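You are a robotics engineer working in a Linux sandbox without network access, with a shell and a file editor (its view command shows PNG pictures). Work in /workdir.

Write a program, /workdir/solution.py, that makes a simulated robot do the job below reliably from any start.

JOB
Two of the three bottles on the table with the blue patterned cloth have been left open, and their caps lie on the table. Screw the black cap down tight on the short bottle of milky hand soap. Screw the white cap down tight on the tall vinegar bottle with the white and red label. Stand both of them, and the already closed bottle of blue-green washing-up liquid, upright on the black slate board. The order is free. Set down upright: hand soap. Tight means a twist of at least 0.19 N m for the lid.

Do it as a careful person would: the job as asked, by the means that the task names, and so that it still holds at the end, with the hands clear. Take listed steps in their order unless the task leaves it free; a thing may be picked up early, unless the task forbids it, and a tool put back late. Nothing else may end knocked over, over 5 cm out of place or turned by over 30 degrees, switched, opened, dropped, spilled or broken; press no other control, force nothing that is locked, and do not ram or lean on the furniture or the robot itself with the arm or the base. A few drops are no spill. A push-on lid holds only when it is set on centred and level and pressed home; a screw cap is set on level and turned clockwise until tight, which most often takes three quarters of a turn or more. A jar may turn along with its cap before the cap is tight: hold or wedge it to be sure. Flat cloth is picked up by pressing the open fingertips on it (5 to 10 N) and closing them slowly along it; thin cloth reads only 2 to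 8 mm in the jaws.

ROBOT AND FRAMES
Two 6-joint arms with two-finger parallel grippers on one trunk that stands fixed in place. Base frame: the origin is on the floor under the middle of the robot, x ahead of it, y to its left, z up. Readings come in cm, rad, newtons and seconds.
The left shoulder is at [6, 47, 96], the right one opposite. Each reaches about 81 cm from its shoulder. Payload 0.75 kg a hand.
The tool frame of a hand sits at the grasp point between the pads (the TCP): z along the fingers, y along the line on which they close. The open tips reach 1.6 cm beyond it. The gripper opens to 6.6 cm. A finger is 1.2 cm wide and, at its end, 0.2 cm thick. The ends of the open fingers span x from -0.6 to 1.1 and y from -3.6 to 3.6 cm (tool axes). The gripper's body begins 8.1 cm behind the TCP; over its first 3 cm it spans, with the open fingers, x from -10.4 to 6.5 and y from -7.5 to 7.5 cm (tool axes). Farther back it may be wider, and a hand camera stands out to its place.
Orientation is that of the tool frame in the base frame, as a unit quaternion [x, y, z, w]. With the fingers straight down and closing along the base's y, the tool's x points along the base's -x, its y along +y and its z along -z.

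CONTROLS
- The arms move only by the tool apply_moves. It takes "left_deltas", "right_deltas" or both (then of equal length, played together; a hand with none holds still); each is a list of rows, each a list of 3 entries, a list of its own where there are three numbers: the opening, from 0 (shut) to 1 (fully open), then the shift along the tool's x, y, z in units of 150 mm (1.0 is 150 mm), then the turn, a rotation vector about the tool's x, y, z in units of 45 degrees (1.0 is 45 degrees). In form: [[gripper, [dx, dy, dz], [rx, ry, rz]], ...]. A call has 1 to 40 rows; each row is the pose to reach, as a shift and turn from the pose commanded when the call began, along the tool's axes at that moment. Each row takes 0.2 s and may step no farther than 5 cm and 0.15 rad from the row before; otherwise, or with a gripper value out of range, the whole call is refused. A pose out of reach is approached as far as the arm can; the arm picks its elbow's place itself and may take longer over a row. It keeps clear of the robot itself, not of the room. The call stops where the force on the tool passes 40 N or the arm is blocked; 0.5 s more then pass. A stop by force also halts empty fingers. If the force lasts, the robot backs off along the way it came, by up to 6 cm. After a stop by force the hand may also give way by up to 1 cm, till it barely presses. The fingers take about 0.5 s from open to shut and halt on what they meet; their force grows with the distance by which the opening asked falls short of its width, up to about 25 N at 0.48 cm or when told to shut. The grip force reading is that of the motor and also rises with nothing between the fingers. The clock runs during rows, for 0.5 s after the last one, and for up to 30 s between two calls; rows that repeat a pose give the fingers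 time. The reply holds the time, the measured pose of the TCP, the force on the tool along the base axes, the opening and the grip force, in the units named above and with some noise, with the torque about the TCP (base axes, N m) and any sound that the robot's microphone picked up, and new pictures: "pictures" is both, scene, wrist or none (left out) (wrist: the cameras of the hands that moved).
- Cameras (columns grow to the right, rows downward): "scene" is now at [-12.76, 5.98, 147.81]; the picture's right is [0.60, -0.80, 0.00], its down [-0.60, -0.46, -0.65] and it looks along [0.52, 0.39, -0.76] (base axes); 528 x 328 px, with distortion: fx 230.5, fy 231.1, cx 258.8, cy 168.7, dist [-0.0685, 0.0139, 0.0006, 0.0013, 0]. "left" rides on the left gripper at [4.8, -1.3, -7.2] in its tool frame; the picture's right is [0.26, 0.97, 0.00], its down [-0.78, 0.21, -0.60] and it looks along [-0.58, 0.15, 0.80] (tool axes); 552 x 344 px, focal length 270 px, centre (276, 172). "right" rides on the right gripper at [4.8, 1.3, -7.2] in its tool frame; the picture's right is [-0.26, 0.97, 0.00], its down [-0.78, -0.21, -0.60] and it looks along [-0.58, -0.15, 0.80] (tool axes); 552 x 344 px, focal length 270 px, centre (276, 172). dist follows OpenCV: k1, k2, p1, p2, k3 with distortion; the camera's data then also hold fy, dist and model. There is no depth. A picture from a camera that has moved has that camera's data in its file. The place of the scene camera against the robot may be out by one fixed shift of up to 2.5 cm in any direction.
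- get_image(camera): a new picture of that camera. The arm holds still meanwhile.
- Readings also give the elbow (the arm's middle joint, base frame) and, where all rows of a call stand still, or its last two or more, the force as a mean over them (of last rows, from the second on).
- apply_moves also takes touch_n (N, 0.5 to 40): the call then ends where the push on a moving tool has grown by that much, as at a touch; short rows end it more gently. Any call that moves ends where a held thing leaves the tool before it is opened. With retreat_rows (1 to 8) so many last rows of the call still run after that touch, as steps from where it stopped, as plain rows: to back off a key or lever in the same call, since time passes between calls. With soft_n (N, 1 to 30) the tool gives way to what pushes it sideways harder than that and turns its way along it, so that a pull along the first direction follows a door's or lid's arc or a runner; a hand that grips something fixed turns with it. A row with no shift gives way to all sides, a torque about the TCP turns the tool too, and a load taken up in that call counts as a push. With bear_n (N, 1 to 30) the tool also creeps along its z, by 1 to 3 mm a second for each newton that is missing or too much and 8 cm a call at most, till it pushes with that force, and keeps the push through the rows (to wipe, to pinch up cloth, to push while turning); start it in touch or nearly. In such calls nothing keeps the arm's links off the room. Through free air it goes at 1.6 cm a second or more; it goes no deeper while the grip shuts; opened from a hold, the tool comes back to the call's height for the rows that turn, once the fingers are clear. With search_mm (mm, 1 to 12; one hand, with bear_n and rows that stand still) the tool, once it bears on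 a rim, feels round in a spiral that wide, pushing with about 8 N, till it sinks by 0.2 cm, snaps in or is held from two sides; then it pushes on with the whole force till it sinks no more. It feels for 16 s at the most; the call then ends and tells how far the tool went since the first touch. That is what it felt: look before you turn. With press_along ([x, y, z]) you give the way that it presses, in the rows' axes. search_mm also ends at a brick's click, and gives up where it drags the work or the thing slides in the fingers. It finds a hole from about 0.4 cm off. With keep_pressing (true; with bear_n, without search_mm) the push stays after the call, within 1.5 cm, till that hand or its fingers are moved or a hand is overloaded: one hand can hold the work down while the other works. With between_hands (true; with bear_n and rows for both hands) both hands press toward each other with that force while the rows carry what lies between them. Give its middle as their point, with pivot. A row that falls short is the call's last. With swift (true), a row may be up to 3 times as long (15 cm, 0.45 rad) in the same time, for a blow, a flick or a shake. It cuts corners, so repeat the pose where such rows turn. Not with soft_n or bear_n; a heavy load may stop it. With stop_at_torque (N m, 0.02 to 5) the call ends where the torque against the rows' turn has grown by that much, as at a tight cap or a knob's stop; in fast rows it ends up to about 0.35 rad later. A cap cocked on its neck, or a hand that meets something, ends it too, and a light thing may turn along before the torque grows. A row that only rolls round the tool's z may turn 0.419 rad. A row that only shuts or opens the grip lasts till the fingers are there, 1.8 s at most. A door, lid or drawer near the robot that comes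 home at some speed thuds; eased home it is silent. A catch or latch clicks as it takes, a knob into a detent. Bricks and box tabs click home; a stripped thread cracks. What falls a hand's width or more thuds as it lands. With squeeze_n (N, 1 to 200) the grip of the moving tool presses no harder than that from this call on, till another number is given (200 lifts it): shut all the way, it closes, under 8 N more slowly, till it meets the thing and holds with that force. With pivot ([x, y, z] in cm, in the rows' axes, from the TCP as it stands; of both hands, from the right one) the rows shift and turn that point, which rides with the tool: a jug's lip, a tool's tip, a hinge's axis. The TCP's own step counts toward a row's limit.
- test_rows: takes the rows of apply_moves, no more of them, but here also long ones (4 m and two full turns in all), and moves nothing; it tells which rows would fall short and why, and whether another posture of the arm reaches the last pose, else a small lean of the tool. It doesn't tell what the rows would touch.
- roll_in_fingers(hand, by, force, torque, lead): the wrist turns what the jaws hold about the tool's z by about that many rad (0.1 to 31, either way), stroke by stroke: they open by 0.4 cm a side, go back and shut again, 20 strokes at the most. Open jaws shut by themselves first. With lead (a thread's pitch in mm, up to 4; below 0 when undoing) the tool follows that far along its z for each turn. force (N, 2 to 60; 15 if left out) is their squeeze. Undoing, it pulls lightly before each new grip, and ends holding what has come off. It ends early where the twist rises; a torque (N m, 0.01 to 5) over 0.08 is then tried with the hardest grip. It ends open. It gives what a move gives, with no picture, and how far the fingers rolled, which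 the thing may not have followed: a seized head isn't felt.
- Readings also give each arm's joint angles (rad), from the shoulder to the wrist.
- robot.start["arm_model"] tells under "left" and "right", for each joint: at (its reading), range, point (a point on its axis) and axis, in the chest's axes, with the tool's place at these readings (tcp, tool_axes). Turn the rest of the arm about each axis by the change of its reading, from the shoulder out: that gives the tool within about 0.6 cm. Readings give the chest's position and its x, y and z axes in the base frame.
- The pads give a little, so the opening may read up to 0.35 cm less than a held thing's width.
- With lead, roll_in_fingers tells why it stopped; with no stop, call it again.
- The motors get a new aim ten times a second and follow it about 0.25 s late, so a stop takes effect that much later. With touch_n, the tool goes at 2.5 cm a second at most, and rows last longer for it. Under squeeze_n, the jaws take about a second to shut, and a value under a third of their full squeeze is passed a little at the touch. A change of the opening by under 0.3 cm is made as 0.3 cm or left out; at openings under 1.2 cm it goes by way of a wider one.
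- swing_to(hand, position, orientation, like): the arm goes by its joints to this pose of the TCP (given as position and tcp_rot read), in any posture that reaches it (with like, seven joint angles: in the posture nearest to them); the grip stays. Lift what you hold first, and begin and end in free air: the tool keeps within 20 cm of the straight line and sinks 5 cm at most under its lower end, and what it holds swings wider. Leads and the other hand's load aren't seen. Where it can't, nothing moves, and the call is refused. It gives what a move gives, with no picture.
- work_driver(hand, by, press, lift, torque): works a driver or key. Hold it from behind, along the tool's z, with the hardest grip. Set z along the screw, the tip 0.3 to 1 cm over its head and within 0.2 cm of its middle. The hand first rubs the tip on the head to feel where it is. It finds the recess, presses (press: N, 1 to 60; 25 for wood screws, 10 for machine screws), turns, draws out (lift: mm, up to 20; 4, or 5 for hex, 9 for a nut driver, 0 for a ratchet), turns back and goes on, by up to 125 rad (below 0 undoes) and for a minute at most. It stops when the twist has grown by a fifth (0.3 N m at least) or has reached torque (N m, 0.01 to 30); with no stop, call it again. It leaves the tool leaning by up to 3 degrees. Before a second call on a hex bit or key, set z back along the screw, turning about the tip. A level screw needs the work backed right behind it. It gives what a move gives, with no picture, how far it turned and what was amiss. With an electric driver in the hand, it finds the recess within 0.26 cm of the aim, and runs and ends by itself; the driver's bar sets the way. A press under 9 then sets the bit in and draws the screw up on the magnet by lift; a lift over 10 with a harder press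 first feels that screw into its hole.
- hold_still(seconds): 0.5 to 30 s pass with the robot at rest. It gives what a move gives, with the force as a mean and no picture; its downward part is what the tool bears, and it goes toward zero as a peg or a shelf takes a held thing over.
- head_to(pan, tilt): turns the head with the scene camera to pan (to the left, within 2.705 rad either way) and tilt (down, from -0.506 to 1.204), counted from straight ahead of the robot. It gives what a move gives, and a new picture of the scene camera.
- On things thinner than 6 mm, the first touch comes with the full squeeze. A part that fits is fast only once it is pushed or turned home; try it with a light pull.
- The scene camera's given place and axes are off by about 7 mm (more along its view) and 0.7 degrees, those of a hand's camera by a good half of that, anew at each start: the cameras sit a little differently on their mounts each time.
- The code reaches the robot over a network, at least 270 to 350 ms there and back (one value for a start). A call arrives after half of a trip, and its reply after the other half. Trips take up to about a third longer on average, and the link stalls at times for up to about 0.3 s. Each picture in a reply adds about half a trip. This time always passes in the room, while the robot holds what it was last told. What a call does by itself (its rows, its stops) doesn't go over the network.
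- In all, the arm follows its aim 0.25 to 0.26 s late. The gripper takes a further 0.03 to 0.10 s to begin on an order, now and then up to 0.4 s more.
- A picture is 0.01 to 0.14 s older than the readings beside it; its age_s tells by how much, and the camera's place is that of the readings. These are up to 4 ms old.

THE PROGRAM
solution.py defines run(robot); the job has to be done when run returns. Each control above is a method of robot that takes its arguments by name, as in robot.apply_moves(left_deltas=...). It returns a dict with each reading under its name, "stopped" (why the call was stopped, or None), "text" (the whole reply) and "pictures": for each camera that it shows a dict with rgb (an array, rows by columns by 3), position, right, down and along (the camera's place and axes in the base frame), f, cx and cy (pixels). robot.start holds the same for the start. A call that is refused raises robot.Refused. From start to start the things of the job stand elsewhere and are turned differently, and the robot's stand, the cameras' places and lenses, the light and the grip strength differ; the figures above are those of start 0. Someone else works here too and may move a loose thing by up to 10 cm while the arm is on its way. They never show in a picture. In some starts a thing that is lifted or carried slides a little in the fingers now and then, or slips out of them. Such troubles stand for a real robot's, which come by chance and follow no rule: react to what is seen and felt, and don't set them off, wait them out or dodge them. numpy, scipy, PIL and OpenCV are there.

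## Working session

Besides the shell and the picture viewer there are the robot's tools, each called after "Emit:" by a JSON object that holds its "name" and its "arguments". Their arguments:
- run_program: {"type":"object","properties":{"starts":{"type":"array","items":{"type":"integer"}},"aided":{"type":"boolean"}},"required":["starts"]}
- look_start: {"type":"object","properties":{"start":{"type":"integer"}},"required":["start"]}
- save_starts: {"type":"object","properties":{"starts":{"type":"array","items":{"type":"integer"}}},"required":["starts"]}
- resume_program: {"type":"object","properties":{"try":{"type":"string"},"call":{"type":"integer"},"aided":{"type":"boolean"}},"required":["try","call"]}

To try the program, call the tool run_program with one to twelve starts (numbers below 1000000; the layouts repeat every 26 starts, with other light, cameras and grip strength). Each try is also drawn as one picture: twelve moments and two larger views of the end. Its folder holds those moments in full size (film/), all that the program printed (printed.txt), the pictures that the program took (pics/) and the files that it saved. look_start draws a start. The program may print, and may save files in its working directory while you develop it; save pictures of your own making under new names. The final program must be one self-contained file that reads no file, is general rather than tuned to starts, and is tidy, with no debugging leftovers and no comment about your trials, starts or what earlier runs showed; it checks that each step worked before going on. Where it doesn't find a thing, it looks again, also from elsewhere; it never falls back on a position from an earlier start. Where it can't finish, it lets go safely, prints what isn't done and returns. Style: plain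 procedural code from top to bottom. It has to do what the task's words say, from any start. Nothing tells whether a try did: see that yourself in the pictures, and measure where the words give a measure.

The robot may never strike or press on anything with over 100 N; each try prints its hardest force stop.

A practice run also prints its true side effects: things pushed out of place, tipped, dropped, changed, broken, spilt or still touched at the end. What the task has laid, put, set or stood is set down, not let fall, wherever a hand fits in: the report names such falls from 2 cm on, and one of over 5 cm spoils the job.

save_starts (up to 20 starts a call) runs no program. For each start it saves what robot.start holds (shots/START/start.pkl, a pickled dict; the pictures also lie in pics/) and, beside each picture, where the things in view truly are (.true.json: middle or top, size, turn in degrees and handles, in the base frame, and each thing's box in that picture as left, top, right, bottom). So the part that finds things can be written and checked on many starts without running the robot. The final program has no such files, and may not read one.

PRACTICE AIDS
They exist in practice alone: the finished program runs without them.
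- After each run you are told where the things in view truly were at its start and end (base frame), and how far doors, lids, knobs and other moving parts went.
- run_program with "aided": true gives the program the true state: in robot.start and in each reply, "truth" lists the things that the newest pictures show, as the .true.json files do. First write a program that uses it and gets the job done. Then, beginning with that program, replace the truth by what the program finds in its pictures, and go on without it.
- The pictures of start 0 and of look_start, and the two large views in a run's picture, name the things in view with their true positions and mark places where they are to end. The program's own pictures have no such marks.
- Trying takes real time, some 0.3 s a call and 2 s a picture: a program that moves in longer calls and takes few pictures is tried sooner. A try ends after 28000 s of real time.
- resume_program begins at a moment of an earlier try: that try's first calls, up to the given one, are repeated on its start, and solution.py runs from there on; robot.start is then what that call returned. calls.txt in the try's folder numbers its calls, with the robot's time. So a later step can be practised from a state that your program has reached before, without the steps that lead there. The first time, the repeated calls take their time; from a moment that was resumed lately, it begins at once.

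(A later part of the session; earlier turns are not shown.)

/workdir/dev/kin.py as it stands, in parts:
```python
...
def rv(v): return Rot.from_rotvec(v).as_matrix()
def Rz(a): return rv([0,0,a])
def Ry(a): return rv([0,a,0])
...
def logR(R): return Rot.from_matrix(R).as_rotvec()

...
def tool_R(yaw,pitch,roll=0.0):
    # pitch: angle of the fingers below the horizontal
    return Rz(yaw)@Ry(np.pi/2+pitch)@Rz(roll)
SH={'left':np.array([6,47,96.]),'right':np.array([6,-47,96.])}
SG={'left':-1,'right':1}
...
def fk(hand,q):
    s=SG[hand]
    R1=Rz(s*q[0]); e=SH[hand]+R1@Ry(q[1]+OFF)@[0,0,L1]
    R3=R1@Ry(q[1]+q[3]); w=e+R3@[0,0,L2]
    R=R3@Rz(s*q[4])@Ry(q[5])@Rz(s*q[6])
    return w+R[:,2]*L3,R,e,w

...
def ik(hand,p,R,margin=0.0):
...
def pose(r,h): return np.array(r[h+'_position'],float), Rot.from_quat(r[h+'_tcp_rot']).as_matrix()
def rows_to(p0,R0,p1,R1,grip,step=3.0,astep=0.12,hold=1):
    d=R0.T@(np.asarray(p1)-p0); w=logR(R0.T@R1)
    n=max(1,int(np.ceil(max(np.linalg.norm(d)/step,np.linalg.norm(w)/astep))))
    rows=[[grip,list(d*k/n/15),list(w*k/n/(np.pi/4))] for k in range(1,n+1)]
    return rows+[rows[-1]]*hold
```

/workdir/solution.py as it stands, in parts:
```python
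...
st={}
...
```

View /workdir/pics/t.png

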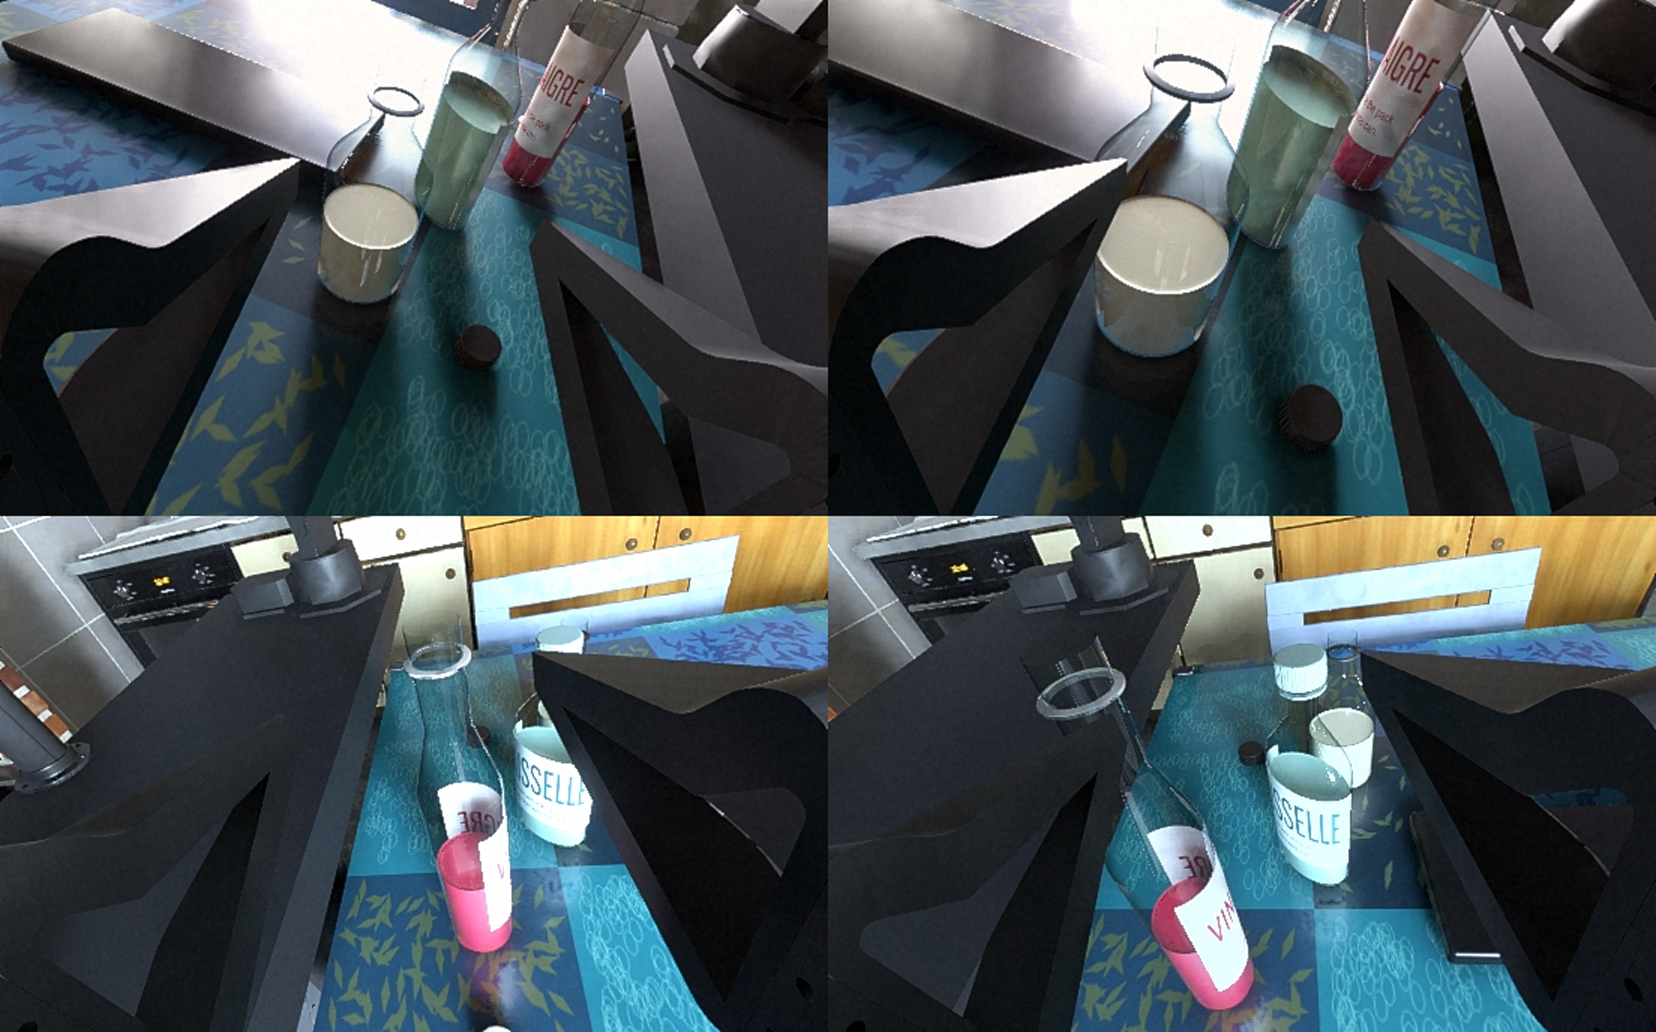

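```bash
cd /workdir/dev; cat > chk1.py <<'E'
import pickle, cv2, numpy as np
from kin import *
ims=[]
for i in range(12):
    s=pickle.load(open(f'../shots/{i}/start.pkl','rb'))
    for h in ['left','right']:
        c=s['pictures'][h]; p,R=pose(s,h)
        Rc=np.array([c['right'],c['down'],c['along']]).T
        t=R.T@(c['position']-p); Rr=R.T@Rc
        if i<6: print(i,h,t.round(2),Rr[:,2].round(3),Rr[:,0].round(3),c['f'],c['cx'],c['cy'],c['rgb'].shape,c.get('dist'))
        im=(255*(c['rgb'][:,:,::-1]/255.)**0.6).astype(np.uint8)
        S=3
        im=cv2.resize(im,None,fx=S,fy=S,interpolation=cv2.INTER_CUBIC)
        def pr(x):
            v=Rr.T@(np.array(x)-t); return np.array([c['cx']+c['f']*v[0]/v[2],c['cy']+c['f']*v[1]/v[2]])*S
        for sg in (-1,1):
            for x in [(-0.6,3.3,1.6),(0.6,3.3,1.6),(0.6,3.55,1.6),(0,3.3,0)]:
                cv2.circle(im,tuple(pr((x[0],sg*x[1],x[2])).astype(int)),2,(0,0,255),-1)
        for sg in (-1,1):
            u=pr((0,sg*3.3,1.6)).astype(int)
            if i<8: ims.append(im[u[1]-100:u[1]+100,u[0]-100:u[0]+100])
cv2.imwrite('../pics/t.png',np.vstack([np.hstack(ims[k:k+8]) for k in range(0,32,8)]))
E
python3 chk1.py
```

```text
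0 left [ 4.92 -1.19 -7.28] [-0.577  0.154  0.802] [0.258 0.966 0.001] 269.6 276.0 172.0 (344, 552, 3) None
0 right [ 4.69  1.27 -7.1 ] [-0.578 -0.152  0.802] [-0.255  0.967 -0.001] 269.6 276.0 172.0 (344, 552, 3) None
1 left [ 4.9  -1.18 -7.26] [-0.574  0.154  0.804] [ 0.257  0.966 -0.001] 269.6 276.0 172.0 (344, 552, 3) None
1 right [ 4.71  1.31 -7.14] [-0.575 -0.151  0.804] [-0.255  0.967 -0.   ] 269.6 276.0 172.0 (344, 552, 3) None
2 left [ 4.77 -1.17 -7.24] [-0.578  0.153  0.801] [0.258 0.966 0.002] 269.6 276.0 172.0 (344, 552, 3) None
2 right [ 4.8   1.2  -7.16] [-0.577 -0.152  0.802] [-0.255  0.967 -0.001] 269.6 276.0 172.0 (344, 552, 3) None
3 left [ 4.99 -1.27 -7.23] [-0.579  0.152  0.801] [0.256 0.967 0.001] 269.6 276.0 172.0 (344, 552, 3) None
3 right [ 4.81  1.38 -7.11] [-0.578 -0.153  0.801] [-0.257  0.966 -0.001] 269.6 276.0 172.0 (344, 552, 3) None
4 left [ 4.93 -1.16 -7.22] [-0.578  0.155  0.801] [ 0.257  0.967 -0.002] 269.6 276.0 172.0 (344, 552, 3) None
4 right [ 4.73  1.29 -7.13] [-0.579 -0.153  0.801] [-0.256  0.967 -0.001] 269.6 276.0 172.0 (344, 552, 3) None
5 left [ 4.65 -1.25 -7.25] [-0.576  0.153  0.803] [0.257 0.966 0.   ] 269.6 276.0 172.0 (344, 552, 3) None
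5 right [ 4.88  1.15 -7.09] [-0.577 -0.154  0.802] [-0.257  0.966  0.   ] 269.6 276.0 172.0 (344, 552, 3) None
```

View /workdir/pics/t.png

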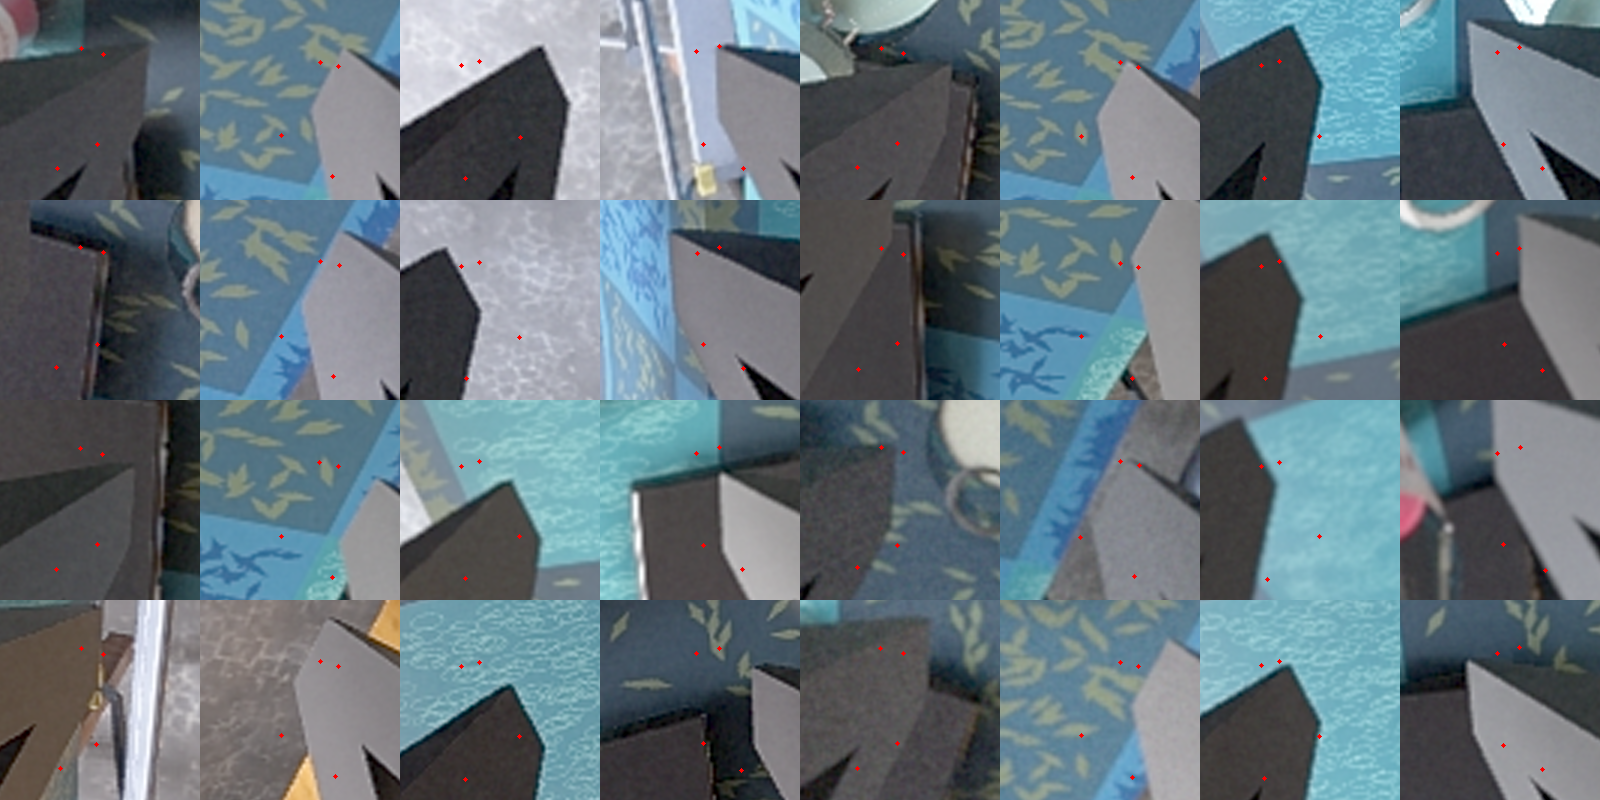

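```bash
cd /workdir/dev; cat > slam0.py <<'E'
import pickle, cv2, numpy as np, sys, time
from kin import *
from scipy.optimize import least_squares
TZ=74.9
def make_view(r,cam):
    c=r['pictures'][cam]
    K=np.array([[c['f'],0,c['cx']-.5],[0,c.get('fy',c['f']),c['cy']-.5],[0,0,1.]])
    rgb=c['rgb']
    if 'dist' in c: rgb=cv2.undistort(rgb,K,np.array(c['dist']))
    R=Rot.from_matrix(np.array([c['right'],c['down'],c['along']]).T).as_matrix()
    v=dict(cam=cam,rgb=rgb,K=K,R=R,t=np.array(c['position']),R0=R,t0=np.array(c['position']),mask=np.full(rgb.shape[:2],255,np.uint8))
    if cam!='scene':
        p,Rt=pose(r,cam); v['p'],v['Rt'],v['q']=p,Rt,np.array(r[cam+'_joint angles']); g=r[cam+'_finger_gap']/2
        for s in (-1,1):
            pts=[(x,s*(g+y),z) for x,y,z in [(-.9,-.5,2.1),(1,-.5,2.1),(-.9,.8,2.1),(1,.8,2.1),(-2.4,-.5,-5.5),(2.4,-.5,-4),(-2.4,4,-5.5),(2.4,4,-4)]]
            u=project(v,p+np.array(pts)@Rt.T)
            cv2.fillConvexPoly(v['mask'],cv2.convexHull(np.clip(u,-3000,3000).astype(np.int32)),0)
    return v
def project(v,P):
    c=(np.asarray(P,float)-v['t'])@v['R']@v['K'].T
    return c[...,:2]/np.maximum(c[...,2:],1e-3)
def back(v,u,z):
    d=np.c_[u,np.ones(len(u))]@np.linalg.inv(v['K']).T@v['R'].T
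    return v['t']+d*((z-v['t'][2])/d[:,2:])
X0,Y0,RES,NX,NY=10,-55,0.125,720,880
def ortho(v,img,z,x0=X0,y0=Y0,res=RES,n=(NX,NY),fl=cv2.INTER_LINEAR):
    H=v['K']@v['R'].T@np.array([[res,0,x0-v['t'][0]],[0,res,y0-v['t'][1]],[0,0,z-v['t'][2]]])
    return cv2.warpPerspective(img,H,n,flags=fl|cv2.WARP_INVERSE_MAP)
def feats(v):
    g=ortho(v,cv2.cvtColor(v['rgb'],cv2.COLOR_RGB2GRAY),TZ,fl=cv2.INTER_CUBIC).astype(np.float32)
    m=ortho(v,v['mask'],TZ)==255
    X,Y=np.meshgrid(X0+RES*np.arange(NX),Y0+RES*np.arange(NY))
    h=v['t'][2]-TZ
    d=np.stack([X-v['t'][0],Y-v['t'][1],-h+0*X],-1)
    m&=(d@v['R'][:,2]>0)&(np.hypot(d[...,0],d[...,1])<2.2*h)
    mf=m.astype(np.float32)
    bl=lambda a,s: cv2.GaussianBlur(a*mf,(0,0),s)/(cv2.GaussianBlur(mf,(0,0),s)+1e-4)
    g=np.log(g+10); b=bl(g,0.7)-bl(g,8); b=b/np.sqrt(bl(b*b,10)+0.02**2)*mf
    im=np.clip(128+45*b,0,255).astype(np.uint8); v['tex']=im
    sift=cv2.SIFT_create(3000,contrastThreshold=0.04)
    kp=sift.detect(im,cv2.erode(m.astype(np.uint8),np.ones((9,9))))
    kp=list({k.pt:k for k in kp}.values())
    for k in kp: k.angle=0
    kp,de=sift.compute(im,kp)
    P=np.array([[X0+RES*(k.pt[0]-.25),Y0+RES*(k.pt[1]-.25),TZ] for k in kp])
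    v['uv'],v['de'],v['P']=project(v,P),de,P
def match(a,b,gate=10):
    if a['de'] is None or b['de'] is None: return None
    D=(a['de']**2).sum(1)[:,None]+(b['de']**2).sum(1)[None]-2*a['de']@b['de'].T
    D[np.linalg.norm(a['P'][:,None,:2]-b['P'][None,:,:2],axis=2)>gate]=1e9
    j=D.argmin(1); s=np.partition(D,1,axis=1)
    i=np.nonzero((s[:,0]<0.7*s[:,1])&(s[:,1]<1e9)&(D.argmin(0)[j]==np.arange(len(j))))[0]; j=j[i]
    if len(i)<15: return None
    H,inl=cv2.findHomography(a['P'][i,:2],b['P'][j,:2],cv2.RANSAC,0.25)
    k=inl[:,0]>0
    if k.sum()<15: return None
    return a['uv'][i[k]],b['uv'][j[k]]
def ba(V,M):
    def setp(x):
        for k,v in enumerate(V):
            d=rv(x[6*k:6*k+3]); v['R']=d@v['R0']; c=v.get('p',v['t0']); v['t']=c+d@(v['t0']-c)+x[6*k+3:6*k+6]
    def f(x):
        setp(x); r=[]
        for (i,j),(ua,ub) in M.items():
            Pa=back(V[i],ua[:80],TZ); Pb=back(V[j],ub[:80],TZ)
            Pm=(Pa+Pb)/2
            r.append((project(V[i],Pm)-ua[:80]).ravel()/.3); r.append((project(V[j],Pm)-ub[:80]).ravel()/.3)
        r.append((x.reshape(-1,6)/[.06,.06,.06,.6,.6,.6]).ravel())
        return np.concatenate(r)
    s=least_squares(f,np.zeros(6*len(V)),loss='soft_l1',x_scale='jac',max_nfev=25); setp(s.x)
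    print('rms',np.sqrt(np.mean(s.fun**2)))
    return s.x.reshape(-1,6)
def slam(V):
    for it in range(2):
        for v in V: feats(v)
        M={}
        for i in range(len(V)):
            for j in range(i):
                m=match(V[i],V[j],10 if it==0 else 2)
                if m is not None:
                    k=np.random.permutation(len(m[0])); M[i,j]=(m[0][k],m[1][k])
        x=ba(V,M)
    for k,v in enumerate(V):
        print(k,v['cam'],v['t0'],'n',sum(len(m[0]) for ij,m in M.items() if k in ij),'rot',np.degrees(x[k,:3]).round(2),'tool',np.degrees(v.get('Rt',np.eye(3)).T@x[k,:3]).round(2),'dp',x[k,3:].round(2),v.get('q'))
if __name__=='__main__':
    L=pickle.load(open(sys.argv[1],'rb'))
    V=[make_view(r,c) for t,r in L for c in r.get('pictures',{}) if c!='scene']
    t=time.time(); slam(V); print(time.time()-t)
    pickle.dump(V,open('V.pkl','wb'))
    O=np.array([np.where(ortho(v,v['mask'],TZ)[...,None]==255,ortho(v,v['rgb'],TZ),np.nan) for v in V[:13]],np.float32)
    cv2.imwrite('../pics/t.png',np.hstack([np.nan_to_num(np.nanmedian(O,0))[:,:,::-1],cv2.cvtColor(V[3]['tex'],cv2.COLOR_GRAY2BGR)]))
E
python3 slam0.py ../runs/005_start1/log.pkl 2>&1 | grep -v Warn
```

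```text
Traceback (most recent call last):
  File "/workdir/dev/slam0.py", line 87, in <module>
    V=[make_view(r,c) for t,r in L for c in r.get('pictures',{}) if c!='scene']
       ~~~~~~~~~^^^^^
  File "/workdir/dev/slam0.py", line 13, in make_view
    p,Rt=pose(r,cam); v['p'],v['Rt'],v['q']=p,Rt,np.array(r[cam+'_joint angles']); g=r[cam+'_finger_gap']/2
         ~~~~^^^^^^^
  File "/workdir/dev/kin.py", line 49, in pose
    def pose(r,h): return np.array(r[h+'_position'],float), Rot.from_quat(r[h+'_tcp_rot']).as_matrix()
                                   ~^^^^^^^^^^^^^^^
KeyError: 'left_position'
```

View /workdir/pics/t.png

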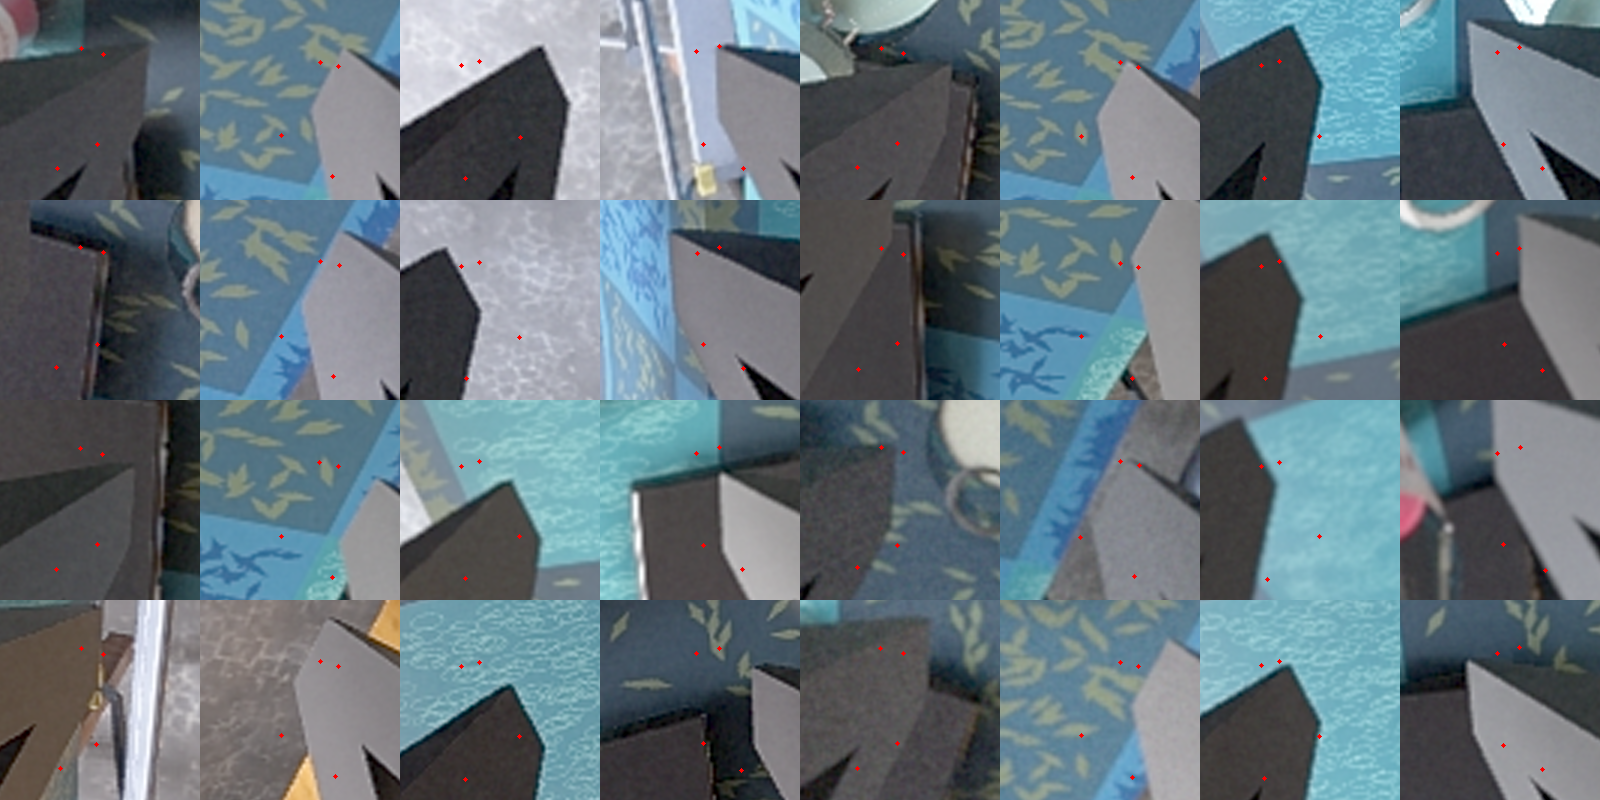

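```bash
cd /workdir/dev; sed -i "s/for c in r.get('pictures',{}) if c!='scene'\]/for c in r.get('pictures',{}) if c!='scene' and 'left_position' in r]/" slam0.py; python3 slam0.py ../runs/005_start1/log.pkl 2>&1 | grep -v Warn
```

```text
  cv2.imwrite('../pics/t.png',np.hstack([np.nan_to_num(np.nanmedian(O,0))[:,:,::-1],cv2.cvtColor(V[3]['tex'],cv2.COLOR_GRAY2BGR)]))
[ WARN:0@155.433] global loadsave.cpp:1063 imwrite_ Unsupported depth image for selected encoder is fallbacked to CV_8U.
rms 0.7983659750621405
rms 0.8916818780340944
0 right [ 24.6  -18.55 119.51] n 4336 rot [-3.3  -0.63  3.25] tool [ 3.32 -0.65 -3.22] dp [0.38 0.13 0.48] [0.86  0.023 0.    1.33  0.002 1.801 0.859]
1 left [ 23.76   3.66 119.46] n 4377 rot [-0.56 -3.4  -0.63] tool [ 0.55 -3.41  0.58] dp [-0.04 -0.97 -0.01] [1.077e+00 6.130e-01 0.000e+00 4.350e-01 2.000e-03 2.112e+00 1.075e+00]
2 right [ 24.82 -31.67 117.57] n 6332 rot [-3.68  0.11  3.49] tool [ 2.92  2.16 -3.55] dp [-0.03  0.13  0.53] [ 0.625 -0.23   0.     1.67   0.002  1.684  0.03 ]
3 right [ 25.45 -16.87 116.78] n 4853 rot [-3.43 -0.76  3.37] tool [ 3.29  1.3  -3.35] dp [0.45 0.1  0.5 ] [ 0.925  0.152  0.     1.258 -0.005  1.744  0.321]
4 right [ 25.2   -8.09 116.85] n 5270 rot [-3.23 -1.05  3.  ] tool [ 3.39 -0.06 -3.01] dp [0.63 0.12 0.46] [ 1.019  0.4    0.     0.887 -0.003  1.857  0.717]
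5 right [ 30.44 -26.45 115.74] n 3373 rot [-2.12  1.1   3.28] tool [ 2.35  2.15 -2.52] dp [0.34 0.41 0.72] [0.644 0.183 0.    1.349 0.031 2.023 0.045]
6 right [ 27.06 -31.59 107.57] n 6261 rot [-3.56  0.3   4.51] tool [ 2.77  2.26 -4.5 ] dp [-0.03  0.08  0.58] [ 0.586 -0.147  0.     1.923  0.     1.367 -0.014]
7 right [ 27.77 -31.85  97.78] n 3548 rot [-3.39  0.48  5.35] tool [ 2.4   2.3  -5.41] dp [-0.14  0.15  0.63] [ 0.565 -0.024  0.     2.135  0.     1.007 -0.03 ]
8 right [ 27.32 -31.56 106.05] n 6315 rot [-3.44  0.44  4.6 ] tool [ 2.74  2.28 -4.52] dp [-0.05  0.1   0.59] [ 0.586 -0.113  0.     1.946 -0.007  1.344 -0.016]
9 left [ 24.71  22.55 117.72] n 4431 rot [ 0.26 -3.69 -1.55] tool [-2.29 -2.89  1.57] dp [ 0.62 -0.33  0.05] [ 0.841 -0.017  0.     1.44  -0.002  1.71   0.237]
10 left [ 30.11  10.74 115.78] n 4747 rot [ 0.03 -3.66 -1.08] tool [-2.18 -3.01  0.85] dp [ 0.15 -0.65  0.01] [0.915 0.534 0.    0.726 0.028 1.976 0.325]
11 left [ 38.    11.94 107.5 ] n 3639 rot [ 0.41 -3.72 -1.54] tool [-3.1  -2.29  1.23] dp [ 0.2  -0.57  0.13] [0.803 0.71  0.    0.698 0.005 1.836 0.002]
12 left [ 32.19  16.49 106.29] n 3604 rot [ 0.33 -3.69 -2.22] tool [-2.94 -2.33  2.15] dp [ 0.36 -0.34  0.17] [0.826 0.34  0.    1.342 0.002 1.484 0.023]
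13 left [38.57 23.6  99.2 ] n 711 rot [ 3.54  0.58 -3.62] tool [-3.57 -3.51  0.97] dp [-0.38 -0.02 -0.77] [0.382 0.33  0.    2.309 2.121 1.138 0.412]
14 left [39.47 16.79 95.42] n 418 rot [ 3.59  0.22 -3.75] tool [-3.58 -3.54  1.29] dp [-0.71  0.1  -0.66] [0.553 0.515 0.    2.145 2.271 1.084 0.37 ]
15 right [ 33.84 -33.85 108.26] n 1173 rot [-0.63 -4.48  3.14] tool [ 2.68 -0.79 -4.74] dp [-0.77  0.33 -0.31] [-2.000e-03 -1.400e-02  0.000e+00  2.372e+00  1.484e+00  1.522e+00
  7.990e-01]
16 right [ 32.97 -28.51 105.68] n 980 rot [-0.14 -4.86  3.16] tool [ 2.66 -0.24 -5.15] dp [-0.74  0.28 -0.22] [0.201 0.056 0.    2.407 1.646 1.381 0.677]
17 right [ 39.47 -28.83 106.21] n 1350 rot [-0.53 -4.85  3.13] tool [ 2.63 -0.63 -5.12] dp [-0.81  0.21 -0.34] [0.15  0.202 0.    2.161 1.587 1.412 0.763]
152.7721140384674
```

View /workdir/pics/t.png

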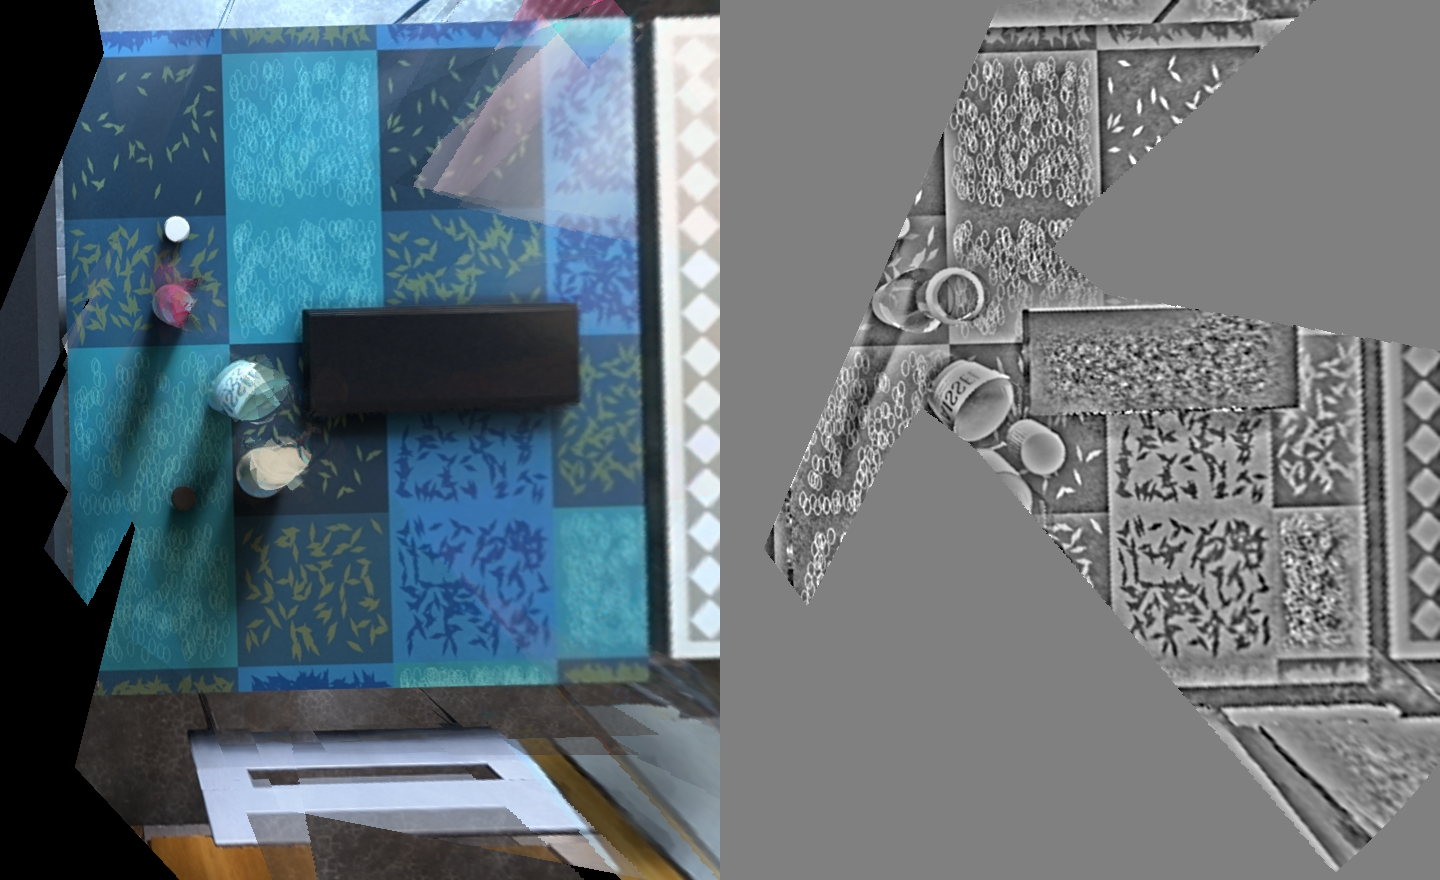

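```bash
cd /workdir/dev; cat > fitj.py <<'E'
import pickle, numpy as np, sys
from kin import *
from scipy.optimize import least_squares
np.set_printoptions(precision=2,suppress=True,linewidth=200)
V=pickle.load(open('V.pkl','rb'))
J=[0,1,3,4,5,6]
def grav(h,q):
    p,R,e,w=fk(h,q); s=SG[h]; S=SH[h]
    R1=Rz(s*q[0]); ay=R1[:,1]; R3=R1@Ry(q[1]+q[3]); a5=s*R3[:,2]; a6=(R3@Rz(s*q[4]))[:,1]
    g=np.array([0,0,-9.8e-2]); ch=w+R[:,2]*9
    ms=[(0.8,(S+e)/2),(0.8,(e+w)/2),(1.0,ch)]
    t=lambda o,a,k: sum(a@np.cross(c-o,m*g) for m,c in ms[k:])
    return np.array([0,t(S,ay,0),t(e,ay,1),t(w,a5,2),t(w,a6,2),0])
def res(x,mode):
    G=Rz(x[0]); r=[]
    for v in V:
        h=v['cam']; o=5+(h=='left')*18
        q=v['q'].copy(); p0,R0,_,_=fk(h,q); q[J]+=x[o:o+6]+(x[o+12:o+18]*grav(h,q) if mode else 0)
        p,R,_,_=fk(h,q)
        tc=v['Rt'].T@(v['t0']-v['p'])+x[o+6:o+9]; Rc=rv(x[o+9:o+12])@v['Rt'].T@v['R0']
        c=np.array([35,0,74.9])
        t=c+G@(v['t']-c)*(1+x[4])+x[1:4]
        r.append(np.r_[(p+R@tc-t)/0.15,logR(R@Rc@(G@v['R']).T)/0.005])
    pr=np.r_[1,10,10,0.01,.05,np.tile([.1]*6+[.3]*3+[.005]*3+[.02]*6,2)]
    return np.r_[np.ravel(r),x/pr]
for mode in (0,1):
    s=least_squares(res,np.zeros(41),args=(mode,))
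    print('gauge',np.degrees(s.x[0]),s.x[1:4],s.x[4]*100)
    for o in (5,23): print('dq',np.degrees(s.x[o:o+6]),'X',s.x[o+6:o+9],np.degrees(s.x[o+9:o+12]),'sag',np.degrees(s.x[o+12:o+18]))
    print(s.fun[:6*len(V)].reshape(-1,6)*[.15,.15,.15,.286,.286,.286])
E
python3 fitj.py
```

```text
gauge 0.8818940105825973 [-0.33 -0.57 -0.  ] 0.3639575170067904
dq [ 0.32  0.4  -0.52 -3.08  2.04 -4.42] X [-0.09  0.24 -0.62] [-0.19  0.07 -0.03] sag [-0.  0. -0. -0. -0. -0.]
dq [ 1.55  0.22  0.05 -2.96 -2.42  0.58] X [ 0.47 -0.48 -0.42] [ 0.04 -0.11  0.03] sag [0. 0. 0. 0. 0. 0.]
[[ 0.09  0.01  0.02  0.06 -0.03 -0.12]
 [ 0.1   0.14 -0.01 -0.15  0.24  0.11]
 [ 0.01 -0.08 -0.    0.06  0.05 -0.04]
 [-0.03  0.05 -0.06  0.06 -0.09 -0.04]
 [-0.02  0.03 -0.05  0.14 -0.07  0.08]
 [-0.17 -0.16 -0.09  0.15 -0.2   0.16]
 [-0.   -0.    0.02  0.08 -0.08 -0.01]
 [ 0.02 -0.03 -0.11  0.01  0.01  0.08]
 [ 0.06 -0.05  0.02  0.14  0.1   0.03]
 [ 0.03  0.11  0.08 -0.15 -0.02 -0.01]
 [-0.07  0.06 -0.03 -0.16  0.13  0.1 ]
 [-0.1   0.05 -0.04 -0.15 -0.07 -0.04]
 [-0.05  0.05 -0.02 -0.12 -0.04 -0.15]
 [ 0.02  0.06 -0.13 -0.1  -0.01 -0.33]
 [ 0.07 -0.05 -0.2  -0.15  0.08 -0.26]
 [-0.04 -0.12 -0.07  0.25  0.08  0.16]
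 [ 0.05 -0.   -0.02  0.08  0.12  0.32]
 [ 0.04 -0.06  0.01  0.16  0.05  0.06]]
gauge 0.8488316770843783 [-0.36 -0.59 -0.  ] 0.3402330951971993
dq [ 0.46  0.1  -1.18 -3.05  2.08 -4.24] X [-0.16  0.18 -0.64] [-0.16  0.07 -0.03] sag [ 0.    0.03  0.22 -0.15  0.48  0.  ]
dq [ 1.74  0.01 -1.48 -2.93 -2.62  0.75] X [ 0.38 -0.36 -0.53] [-0.04 -0.17  0.02] sag [ 0.    0.02  0.48 -0.76  0.22  0.  ]
[[ 0.07 -0.05  0.04 -0.02  0.04 -0.13]
 [ 0.07  0.16  0.08 -0.15  0.17  0.11]
 [-0.   -0.09  0.01  0.02  0.11 -0.05]
 [-0.04  0.05 -0.05 -0.04 -0.01 -0.05]
 [-0.03  0.02 -0.04  0.01  0.01  0.07]
 [-0.14 -0.11 -0.1   0.17 -0.33  0.19]
 [-0.01  0.    0.03  0.04 -0.03 -0.02]
 [ 0.04 -0.   -0.05  0.02 -0.01  0.05]
 [ 0.05 -0.04  0.04  0.12  0.12  0.01]
 [ 0.04  0.13  0.05 -0.04 -0.01 -0.  ]
 [-0.04  0.   -0.02 -0.1   0.09  0.1 ]
 [-0.07 -0.04 -0.08 -0.05 -0.07 -0.04]
 [-0.07  0.03 -0.06 -0.01 -0.02 -0.14]
 [ 0.03  0.05 -0.06 -0.04 -0.07 -0.13]
 [ 0.05 -0.09 -0.15 -0.09  0.07 -0.11]
 [-0.04 -0.08 -0.06  0.14  0.01  0.06]
 [ 0.07  0.04 -0.01 -0.04  0.04  0.22]
 [ 0.04 -0.    0.01  0.07  0.05 -0.04]]
```

```bash
cd /workdir/dev && cat > probelib2.py <<'E'
import pickle, time, traceback
np.set_printoptions(precision=2,suppress=True,linewidth=200)
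LOG=[]; st={'cmd':{},'grip':{'left':1.0,'right':1.0}}
D=np.pi/2
DQ={'right':np.radians([0.32,0.4,0,-0.52,-3.08,2.04,-4.42]),'left':np.radians([1.55,0.22,0,0.05,-2.96,-2.42,0.58])}
def rec(tag,r):
    if 'left_position' in r: st['r']=r
    if 'truth' in r: st['truth']=r['truth']
    LOG.append((tag,r,dict(st['cmd'])))
    return r
def joints(h): return np.array(st['r'][h+'_joint angles'])
def near_ik(h,p,R):
    qs=ik(h,p,R,-0.1); return min(qs,key=lambda q:np.abs(q-joints(h)).sum())
def true_pose(h):
    q=joints(h); p0,R0,_,_=fk(h,q); p1,R1,_,_=fk(h,q+DQ[h]); p,R=pose(st['r'],h)
    return p+p1-p0,R1@R0.T@R
def to_read(h,p,R): return fk(h,near_ik(h,p,R)-DQ[h])[:2]
def show(h,tag=''):
    r=st['r']; p,R=true_pose(h)
    try: lag=1000*(near_ik(h,*st['cmd'][h])-joints(h))[[0,1,3,4,5,6]]
    except Exception: lag=None
    print(tag,h[0],p,'z',np.degrees(R[:2,2]),'lag',None if lag is None else lag.round(),'q7',joints(h)[6],'F',r[h+'_wrist_force'],'M',r[h+'_moment'],'gap',r[h+'_finger_gap'],r[h+'_grip_force'],r['stopped'],r['time_s'])
def extra():
    t=st['r']['text'].split('\n')
    for l in t:
        if not l.startswith(('left_','right_','time_s','chest','head pan','right joints','left joints','pictures')): print('   TEXT',l[:400])
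def send(h,p,R,pic=None,step=3.0,hold=1,tag='',astep=0.12,**kw):
    p0,R0=st['cmd'][h]
    r=st['robot'].apply_moves(**{h+'_deltas':rows_to(p0,R0,p,R,st['grip'][h],step,astep,hold=hold)},**({'pictures':pic} if pic else {}),**kw)
    st['cmd'][h]=pose(r,h) if r['stopped'] else (np.array(p),R)
    rec('go',r); show(h,tag); extra(); return r
def go(h,p,R,pic=None,**kw): return send(h,*to_read(h,np.array(p,float),R),pic,tag='go',**kw)
def servo(h,p,R,n=6,tol=0.08,pic=None):
    for i in range(n):
        pt,Rt=true_pose(h); e=np.array(p)-pt; w=R@Rt.T
        if np.linalg.norm(e)<tol and np.linalg.norm(logR(w))<0.01: break
        send(h,st['cmd'][h][0]+e,w@st['cmd'][h][1],tag='  sv')
    if pic: send(h,*st['cmd'][h],pic,hold=0,tag='pic')
def grip(h,g,**kw):
    st['grip'][h]=g; send(h,*st['cmd'][h],hold=2,tag='grip',**kw)
def swing(h,p,R,pick=0):
    q=ik(h,np.array(p,float),R)[pick]-DQ[h]; p,R,_,_=fk(h,q)
    r=st['robot'].swing_to(hand=h,position=list(map(float,p)),orientation=list(Rot.from_matrix(R).as_quat()),like=list(q))
    st['cmd'][h]=(p,R); rec('swing',r); show(h,'swing')
def tr(*names):
    for t in st['truth']:
        if any(n in t['name'] for n in names): print('      T',t['name'][:8],t['centre'],'yaw',t['yaw'],'tilt',t['tilt'],{k:v for k,v in t.items() if k not in('name','centre','yaw','tilt','size','foot_top_z')})
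def run(robot):
    st['robot']=robot
    for h in SH:
        st['cmd'][h]=pose(robot.start,h); st['grip'][h]=1.0 if robot.start[h+'_finger_gap']>6 else 0.0
    rec('start',robot.start)
    try: main(robot)
    except Exception: traceback.print_exc()
    pickle.dump(LOG,open('log.pkl','wb'))
E
cat > probe2.py <<'E'
def main(robot):
    go('left',[30,35,112],tool_R(-0.5,D))
    h='right'; R=tool_R(0.65,D)
    go(h,[30,-32,108],R); go(h,[32,-27,84],R)
    rec('head',robot.head_to(pan=-0.3,tilt=0.95))
    servo(h,[32,-27,80],R,pic='wrist')
    servo(h,[32,-27,76.8],R,pic='wrist')
    grip(h,0.0,pic='both'); tr('lid')
    go(h,[32,-27,82],R,'both'); tr('lid')
    go(h,[32,-27,110],R)
    go(h,[31.3,-17.6,110],R)
    servo(h,[31.3,-17.6,108],R,pic='both'); tr('lid','vin')
    servo(h,[31.3,-17.6,104.5],R,pic='both'); tr('lid','vin')
E
cat kin.py probelib2.py probe2.py > ../solution.py
```

```text
(no output)
```

Emit:
{"name": "run_program", "arguments": {"starts": [1], "aided": true}}

```text
start 1: the program ran to its end; ended at 54 s after 34 calls; force stops 0; side effects: pink cleaner/cap is still touched; picture: runs/006_start1/film.png
truly, at the start (base frame, cm): washing-up liquid bottle middle [38.5, -7.1, 84.8], turned -48.0 degrees; slate board middle [64.0, -10.0, 75.8], turned 0.0 degrees; hand soap bottle middle [42.0, 4.0, 82.8], turned 0.0 degrees; vinegar cleaner bottle middle [31.3, -17.6, 88.3], turned 119.0 degrees; lid middle [38.5, -7.1, 94.2], turned -48.0 degrees; lid middle [32.0, 7.0, 75.7], turned 0.0 degrees; lid middle [32.0, -27.0, 75.7], turned 0.0 degrees
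truly, at the end (base frame, cm): washing-up liquid bottle middle [38.5, -7.1, 84.8], turned -48.0 degrees; slate board middle [64.0, -10.0, 75.8], turned 0.0 degrees; hand soap bottle middle [42.0, 4.0, 82.8], turned 0.0 degrees; vinegar cleaner bottle middle [31.3, -17.6, 88.3], turned 120.0 degrees; lid middle [31.3, -17.3, 103.5], turned 0.0 degrees; lid middle [38.5, -7.1, 94.2], turned -48.0 degrees; lid middle [32.0, 7.0, 75.7], turned 0.0 degrees
.   0.   2.   0.  -4.] q7 0.087 F [-2.2, -0.4, -9.9] M [0.13, -0.35, -0.05] gap 2.88 23.3 None 35.6
go r [ 31.31 -17.86 110.05] z [0.26 0.03] lag [ 3.  7. -7.  2.  3.  3.] q7 0.284 F [-10.6, -13.2, -11.4] M [0.29, -0.21, 0.03] gap 2.88 24.2 None 37.4
  sv r [ 31.57 -17.48 108.58] z [0.31 0.26] lag [  6.   1.  20.   4. -12.   2.] q7 0.284 F [2.6, 1.5, 8.4] M [-0.35, 0.16, 0.01] gap 2.88 23.7 None 38.7
  sv r [ 31.26 -17.41 107.41] z [-0.19 -0.37] lag [ 1. -5.  8.  5.  0.  0.] q7 0.288 F [7.7, 7.2, 8.5] M [-0.33, 0.17, 0.03] gap 2.88 24.5 None 39.9
  sv r [ 31.1  -17.61 107.44] z [-0.9  -0.82] lag [ -1. -12.  -2.   3.  -3.  -2.] q7 0.288 F [-2.0, -2.4, -5.8] M [-0.16, 0.01, -0.02] gap 2.88 23.9 None 41.2
  sv r [ 31.29 -17.57 107.59] z [-0.61 -0.25] lag [  0. -20.  -5.  -2.  -5.   1.] q7 0.283 F [-0.3, 1.0, -4.4] M [-0.35, 0.13, -0.02] gap 2.88 24.1 None 42.5
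  sv r [ 31.39 -17.57 107.73] z [-0.25 -0.26] lag [  2. -26.  -7.  -2.  -4.   3.] q7 0.284 F [-1.0, -1.8, -9.3] M [0.26, -0.02, 0.02] gap 2.88 23.6 None 43.8
  sv r [ 31.33 -17.57 108.21] z [0.28 0.38] lag [  2. -22.  -5.  -3.  -1.   7.] q7 0.284 F [4.8, 4.7, -1.5] M [-0.06, 0.24, 0.06] gap 2.88 23.6 None 45.0
pic r [ 31.33 -17.57 108.25] z [0.39 0.42] lag [  2. -22.  -5.  -3.  -1.   7.] q7 0.284 F [5.8, 4.2, -1.6] M [-0.06, 0.2, 0.1] gap 2.88 24.5 None 46.3
      T vinegar  [31.3, -17.6, 88.3] yaw 120.0 tilt 0 {}
      T lid [31.3, -17.2, 107.2] yaw 0.0 tilt 1 {}
      T lid [38.5, -7.1, 94.2] yaw -48.0 tilt 0 {}
      T lid [32.0, 7.0, 75.7] yaw 0.0 tilt 0 {}
  sv r [ 31.37 -17.52 105.19] z [0.52 0.44] lag [  2. -22.  17.  -1.  -9.   4.] q7 0.284 F [8.9, 12.4, 7.1] M [-0.36, 0.15, 0.01] gap 2.88 23.7 None 48.1
  sv r [ 31.24 -17.68 104.59] z [0.14 0.09] lag [  1. -15.  12.   1.  -9.   3.] q7 0.284 F [10.3, 9.9, 7.0] M [-0.27, 0.32, 0.06] gap 2.88 24.0 None 49.4
  sv r [ 31.28 -17.63 104.57] z [0.26 0.12] lag [  1. -10.   9.   2.  -4.   3.] q7 0.284 F [6.6, 6.8, 6.1] M [-0.26, 0.3, 0.04] gap 2.88 24.2 None 50.7
  sv r [ 31.27 -17.64 104.55] z [0.25 0.12] lag [-0. -5.  4.  4.  0.  3.] q7 0.284 F [6.7, 6.8, 5.6] M [-0.09, 0.21, 0.02] gap 2.88 23.6 None 51.9
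pic r [ 31.27 -17.64 104.49] z [0.25 0.12] lag [-0. -5.  4.  4.  0.  3.] q7 0.284 F [6.2, 6.6, 5.2] M [-0.09, 0.15, 0.04] gap 2.88 23.5 None 53.0
      T vinegar  [31.3, -17.6, 88.3] yaw 120.0 tilt 0 {}
      T lid [31.3, -17.3, 103.5] yaw 0.0 tilt 1 {}
      T lid [38.5, -7.1, 94.2] yaw -48.0 tilt 0 {}
      T lid [32.0, 7.0, 75.7] yaw 0.0 tilt 0 {}
```

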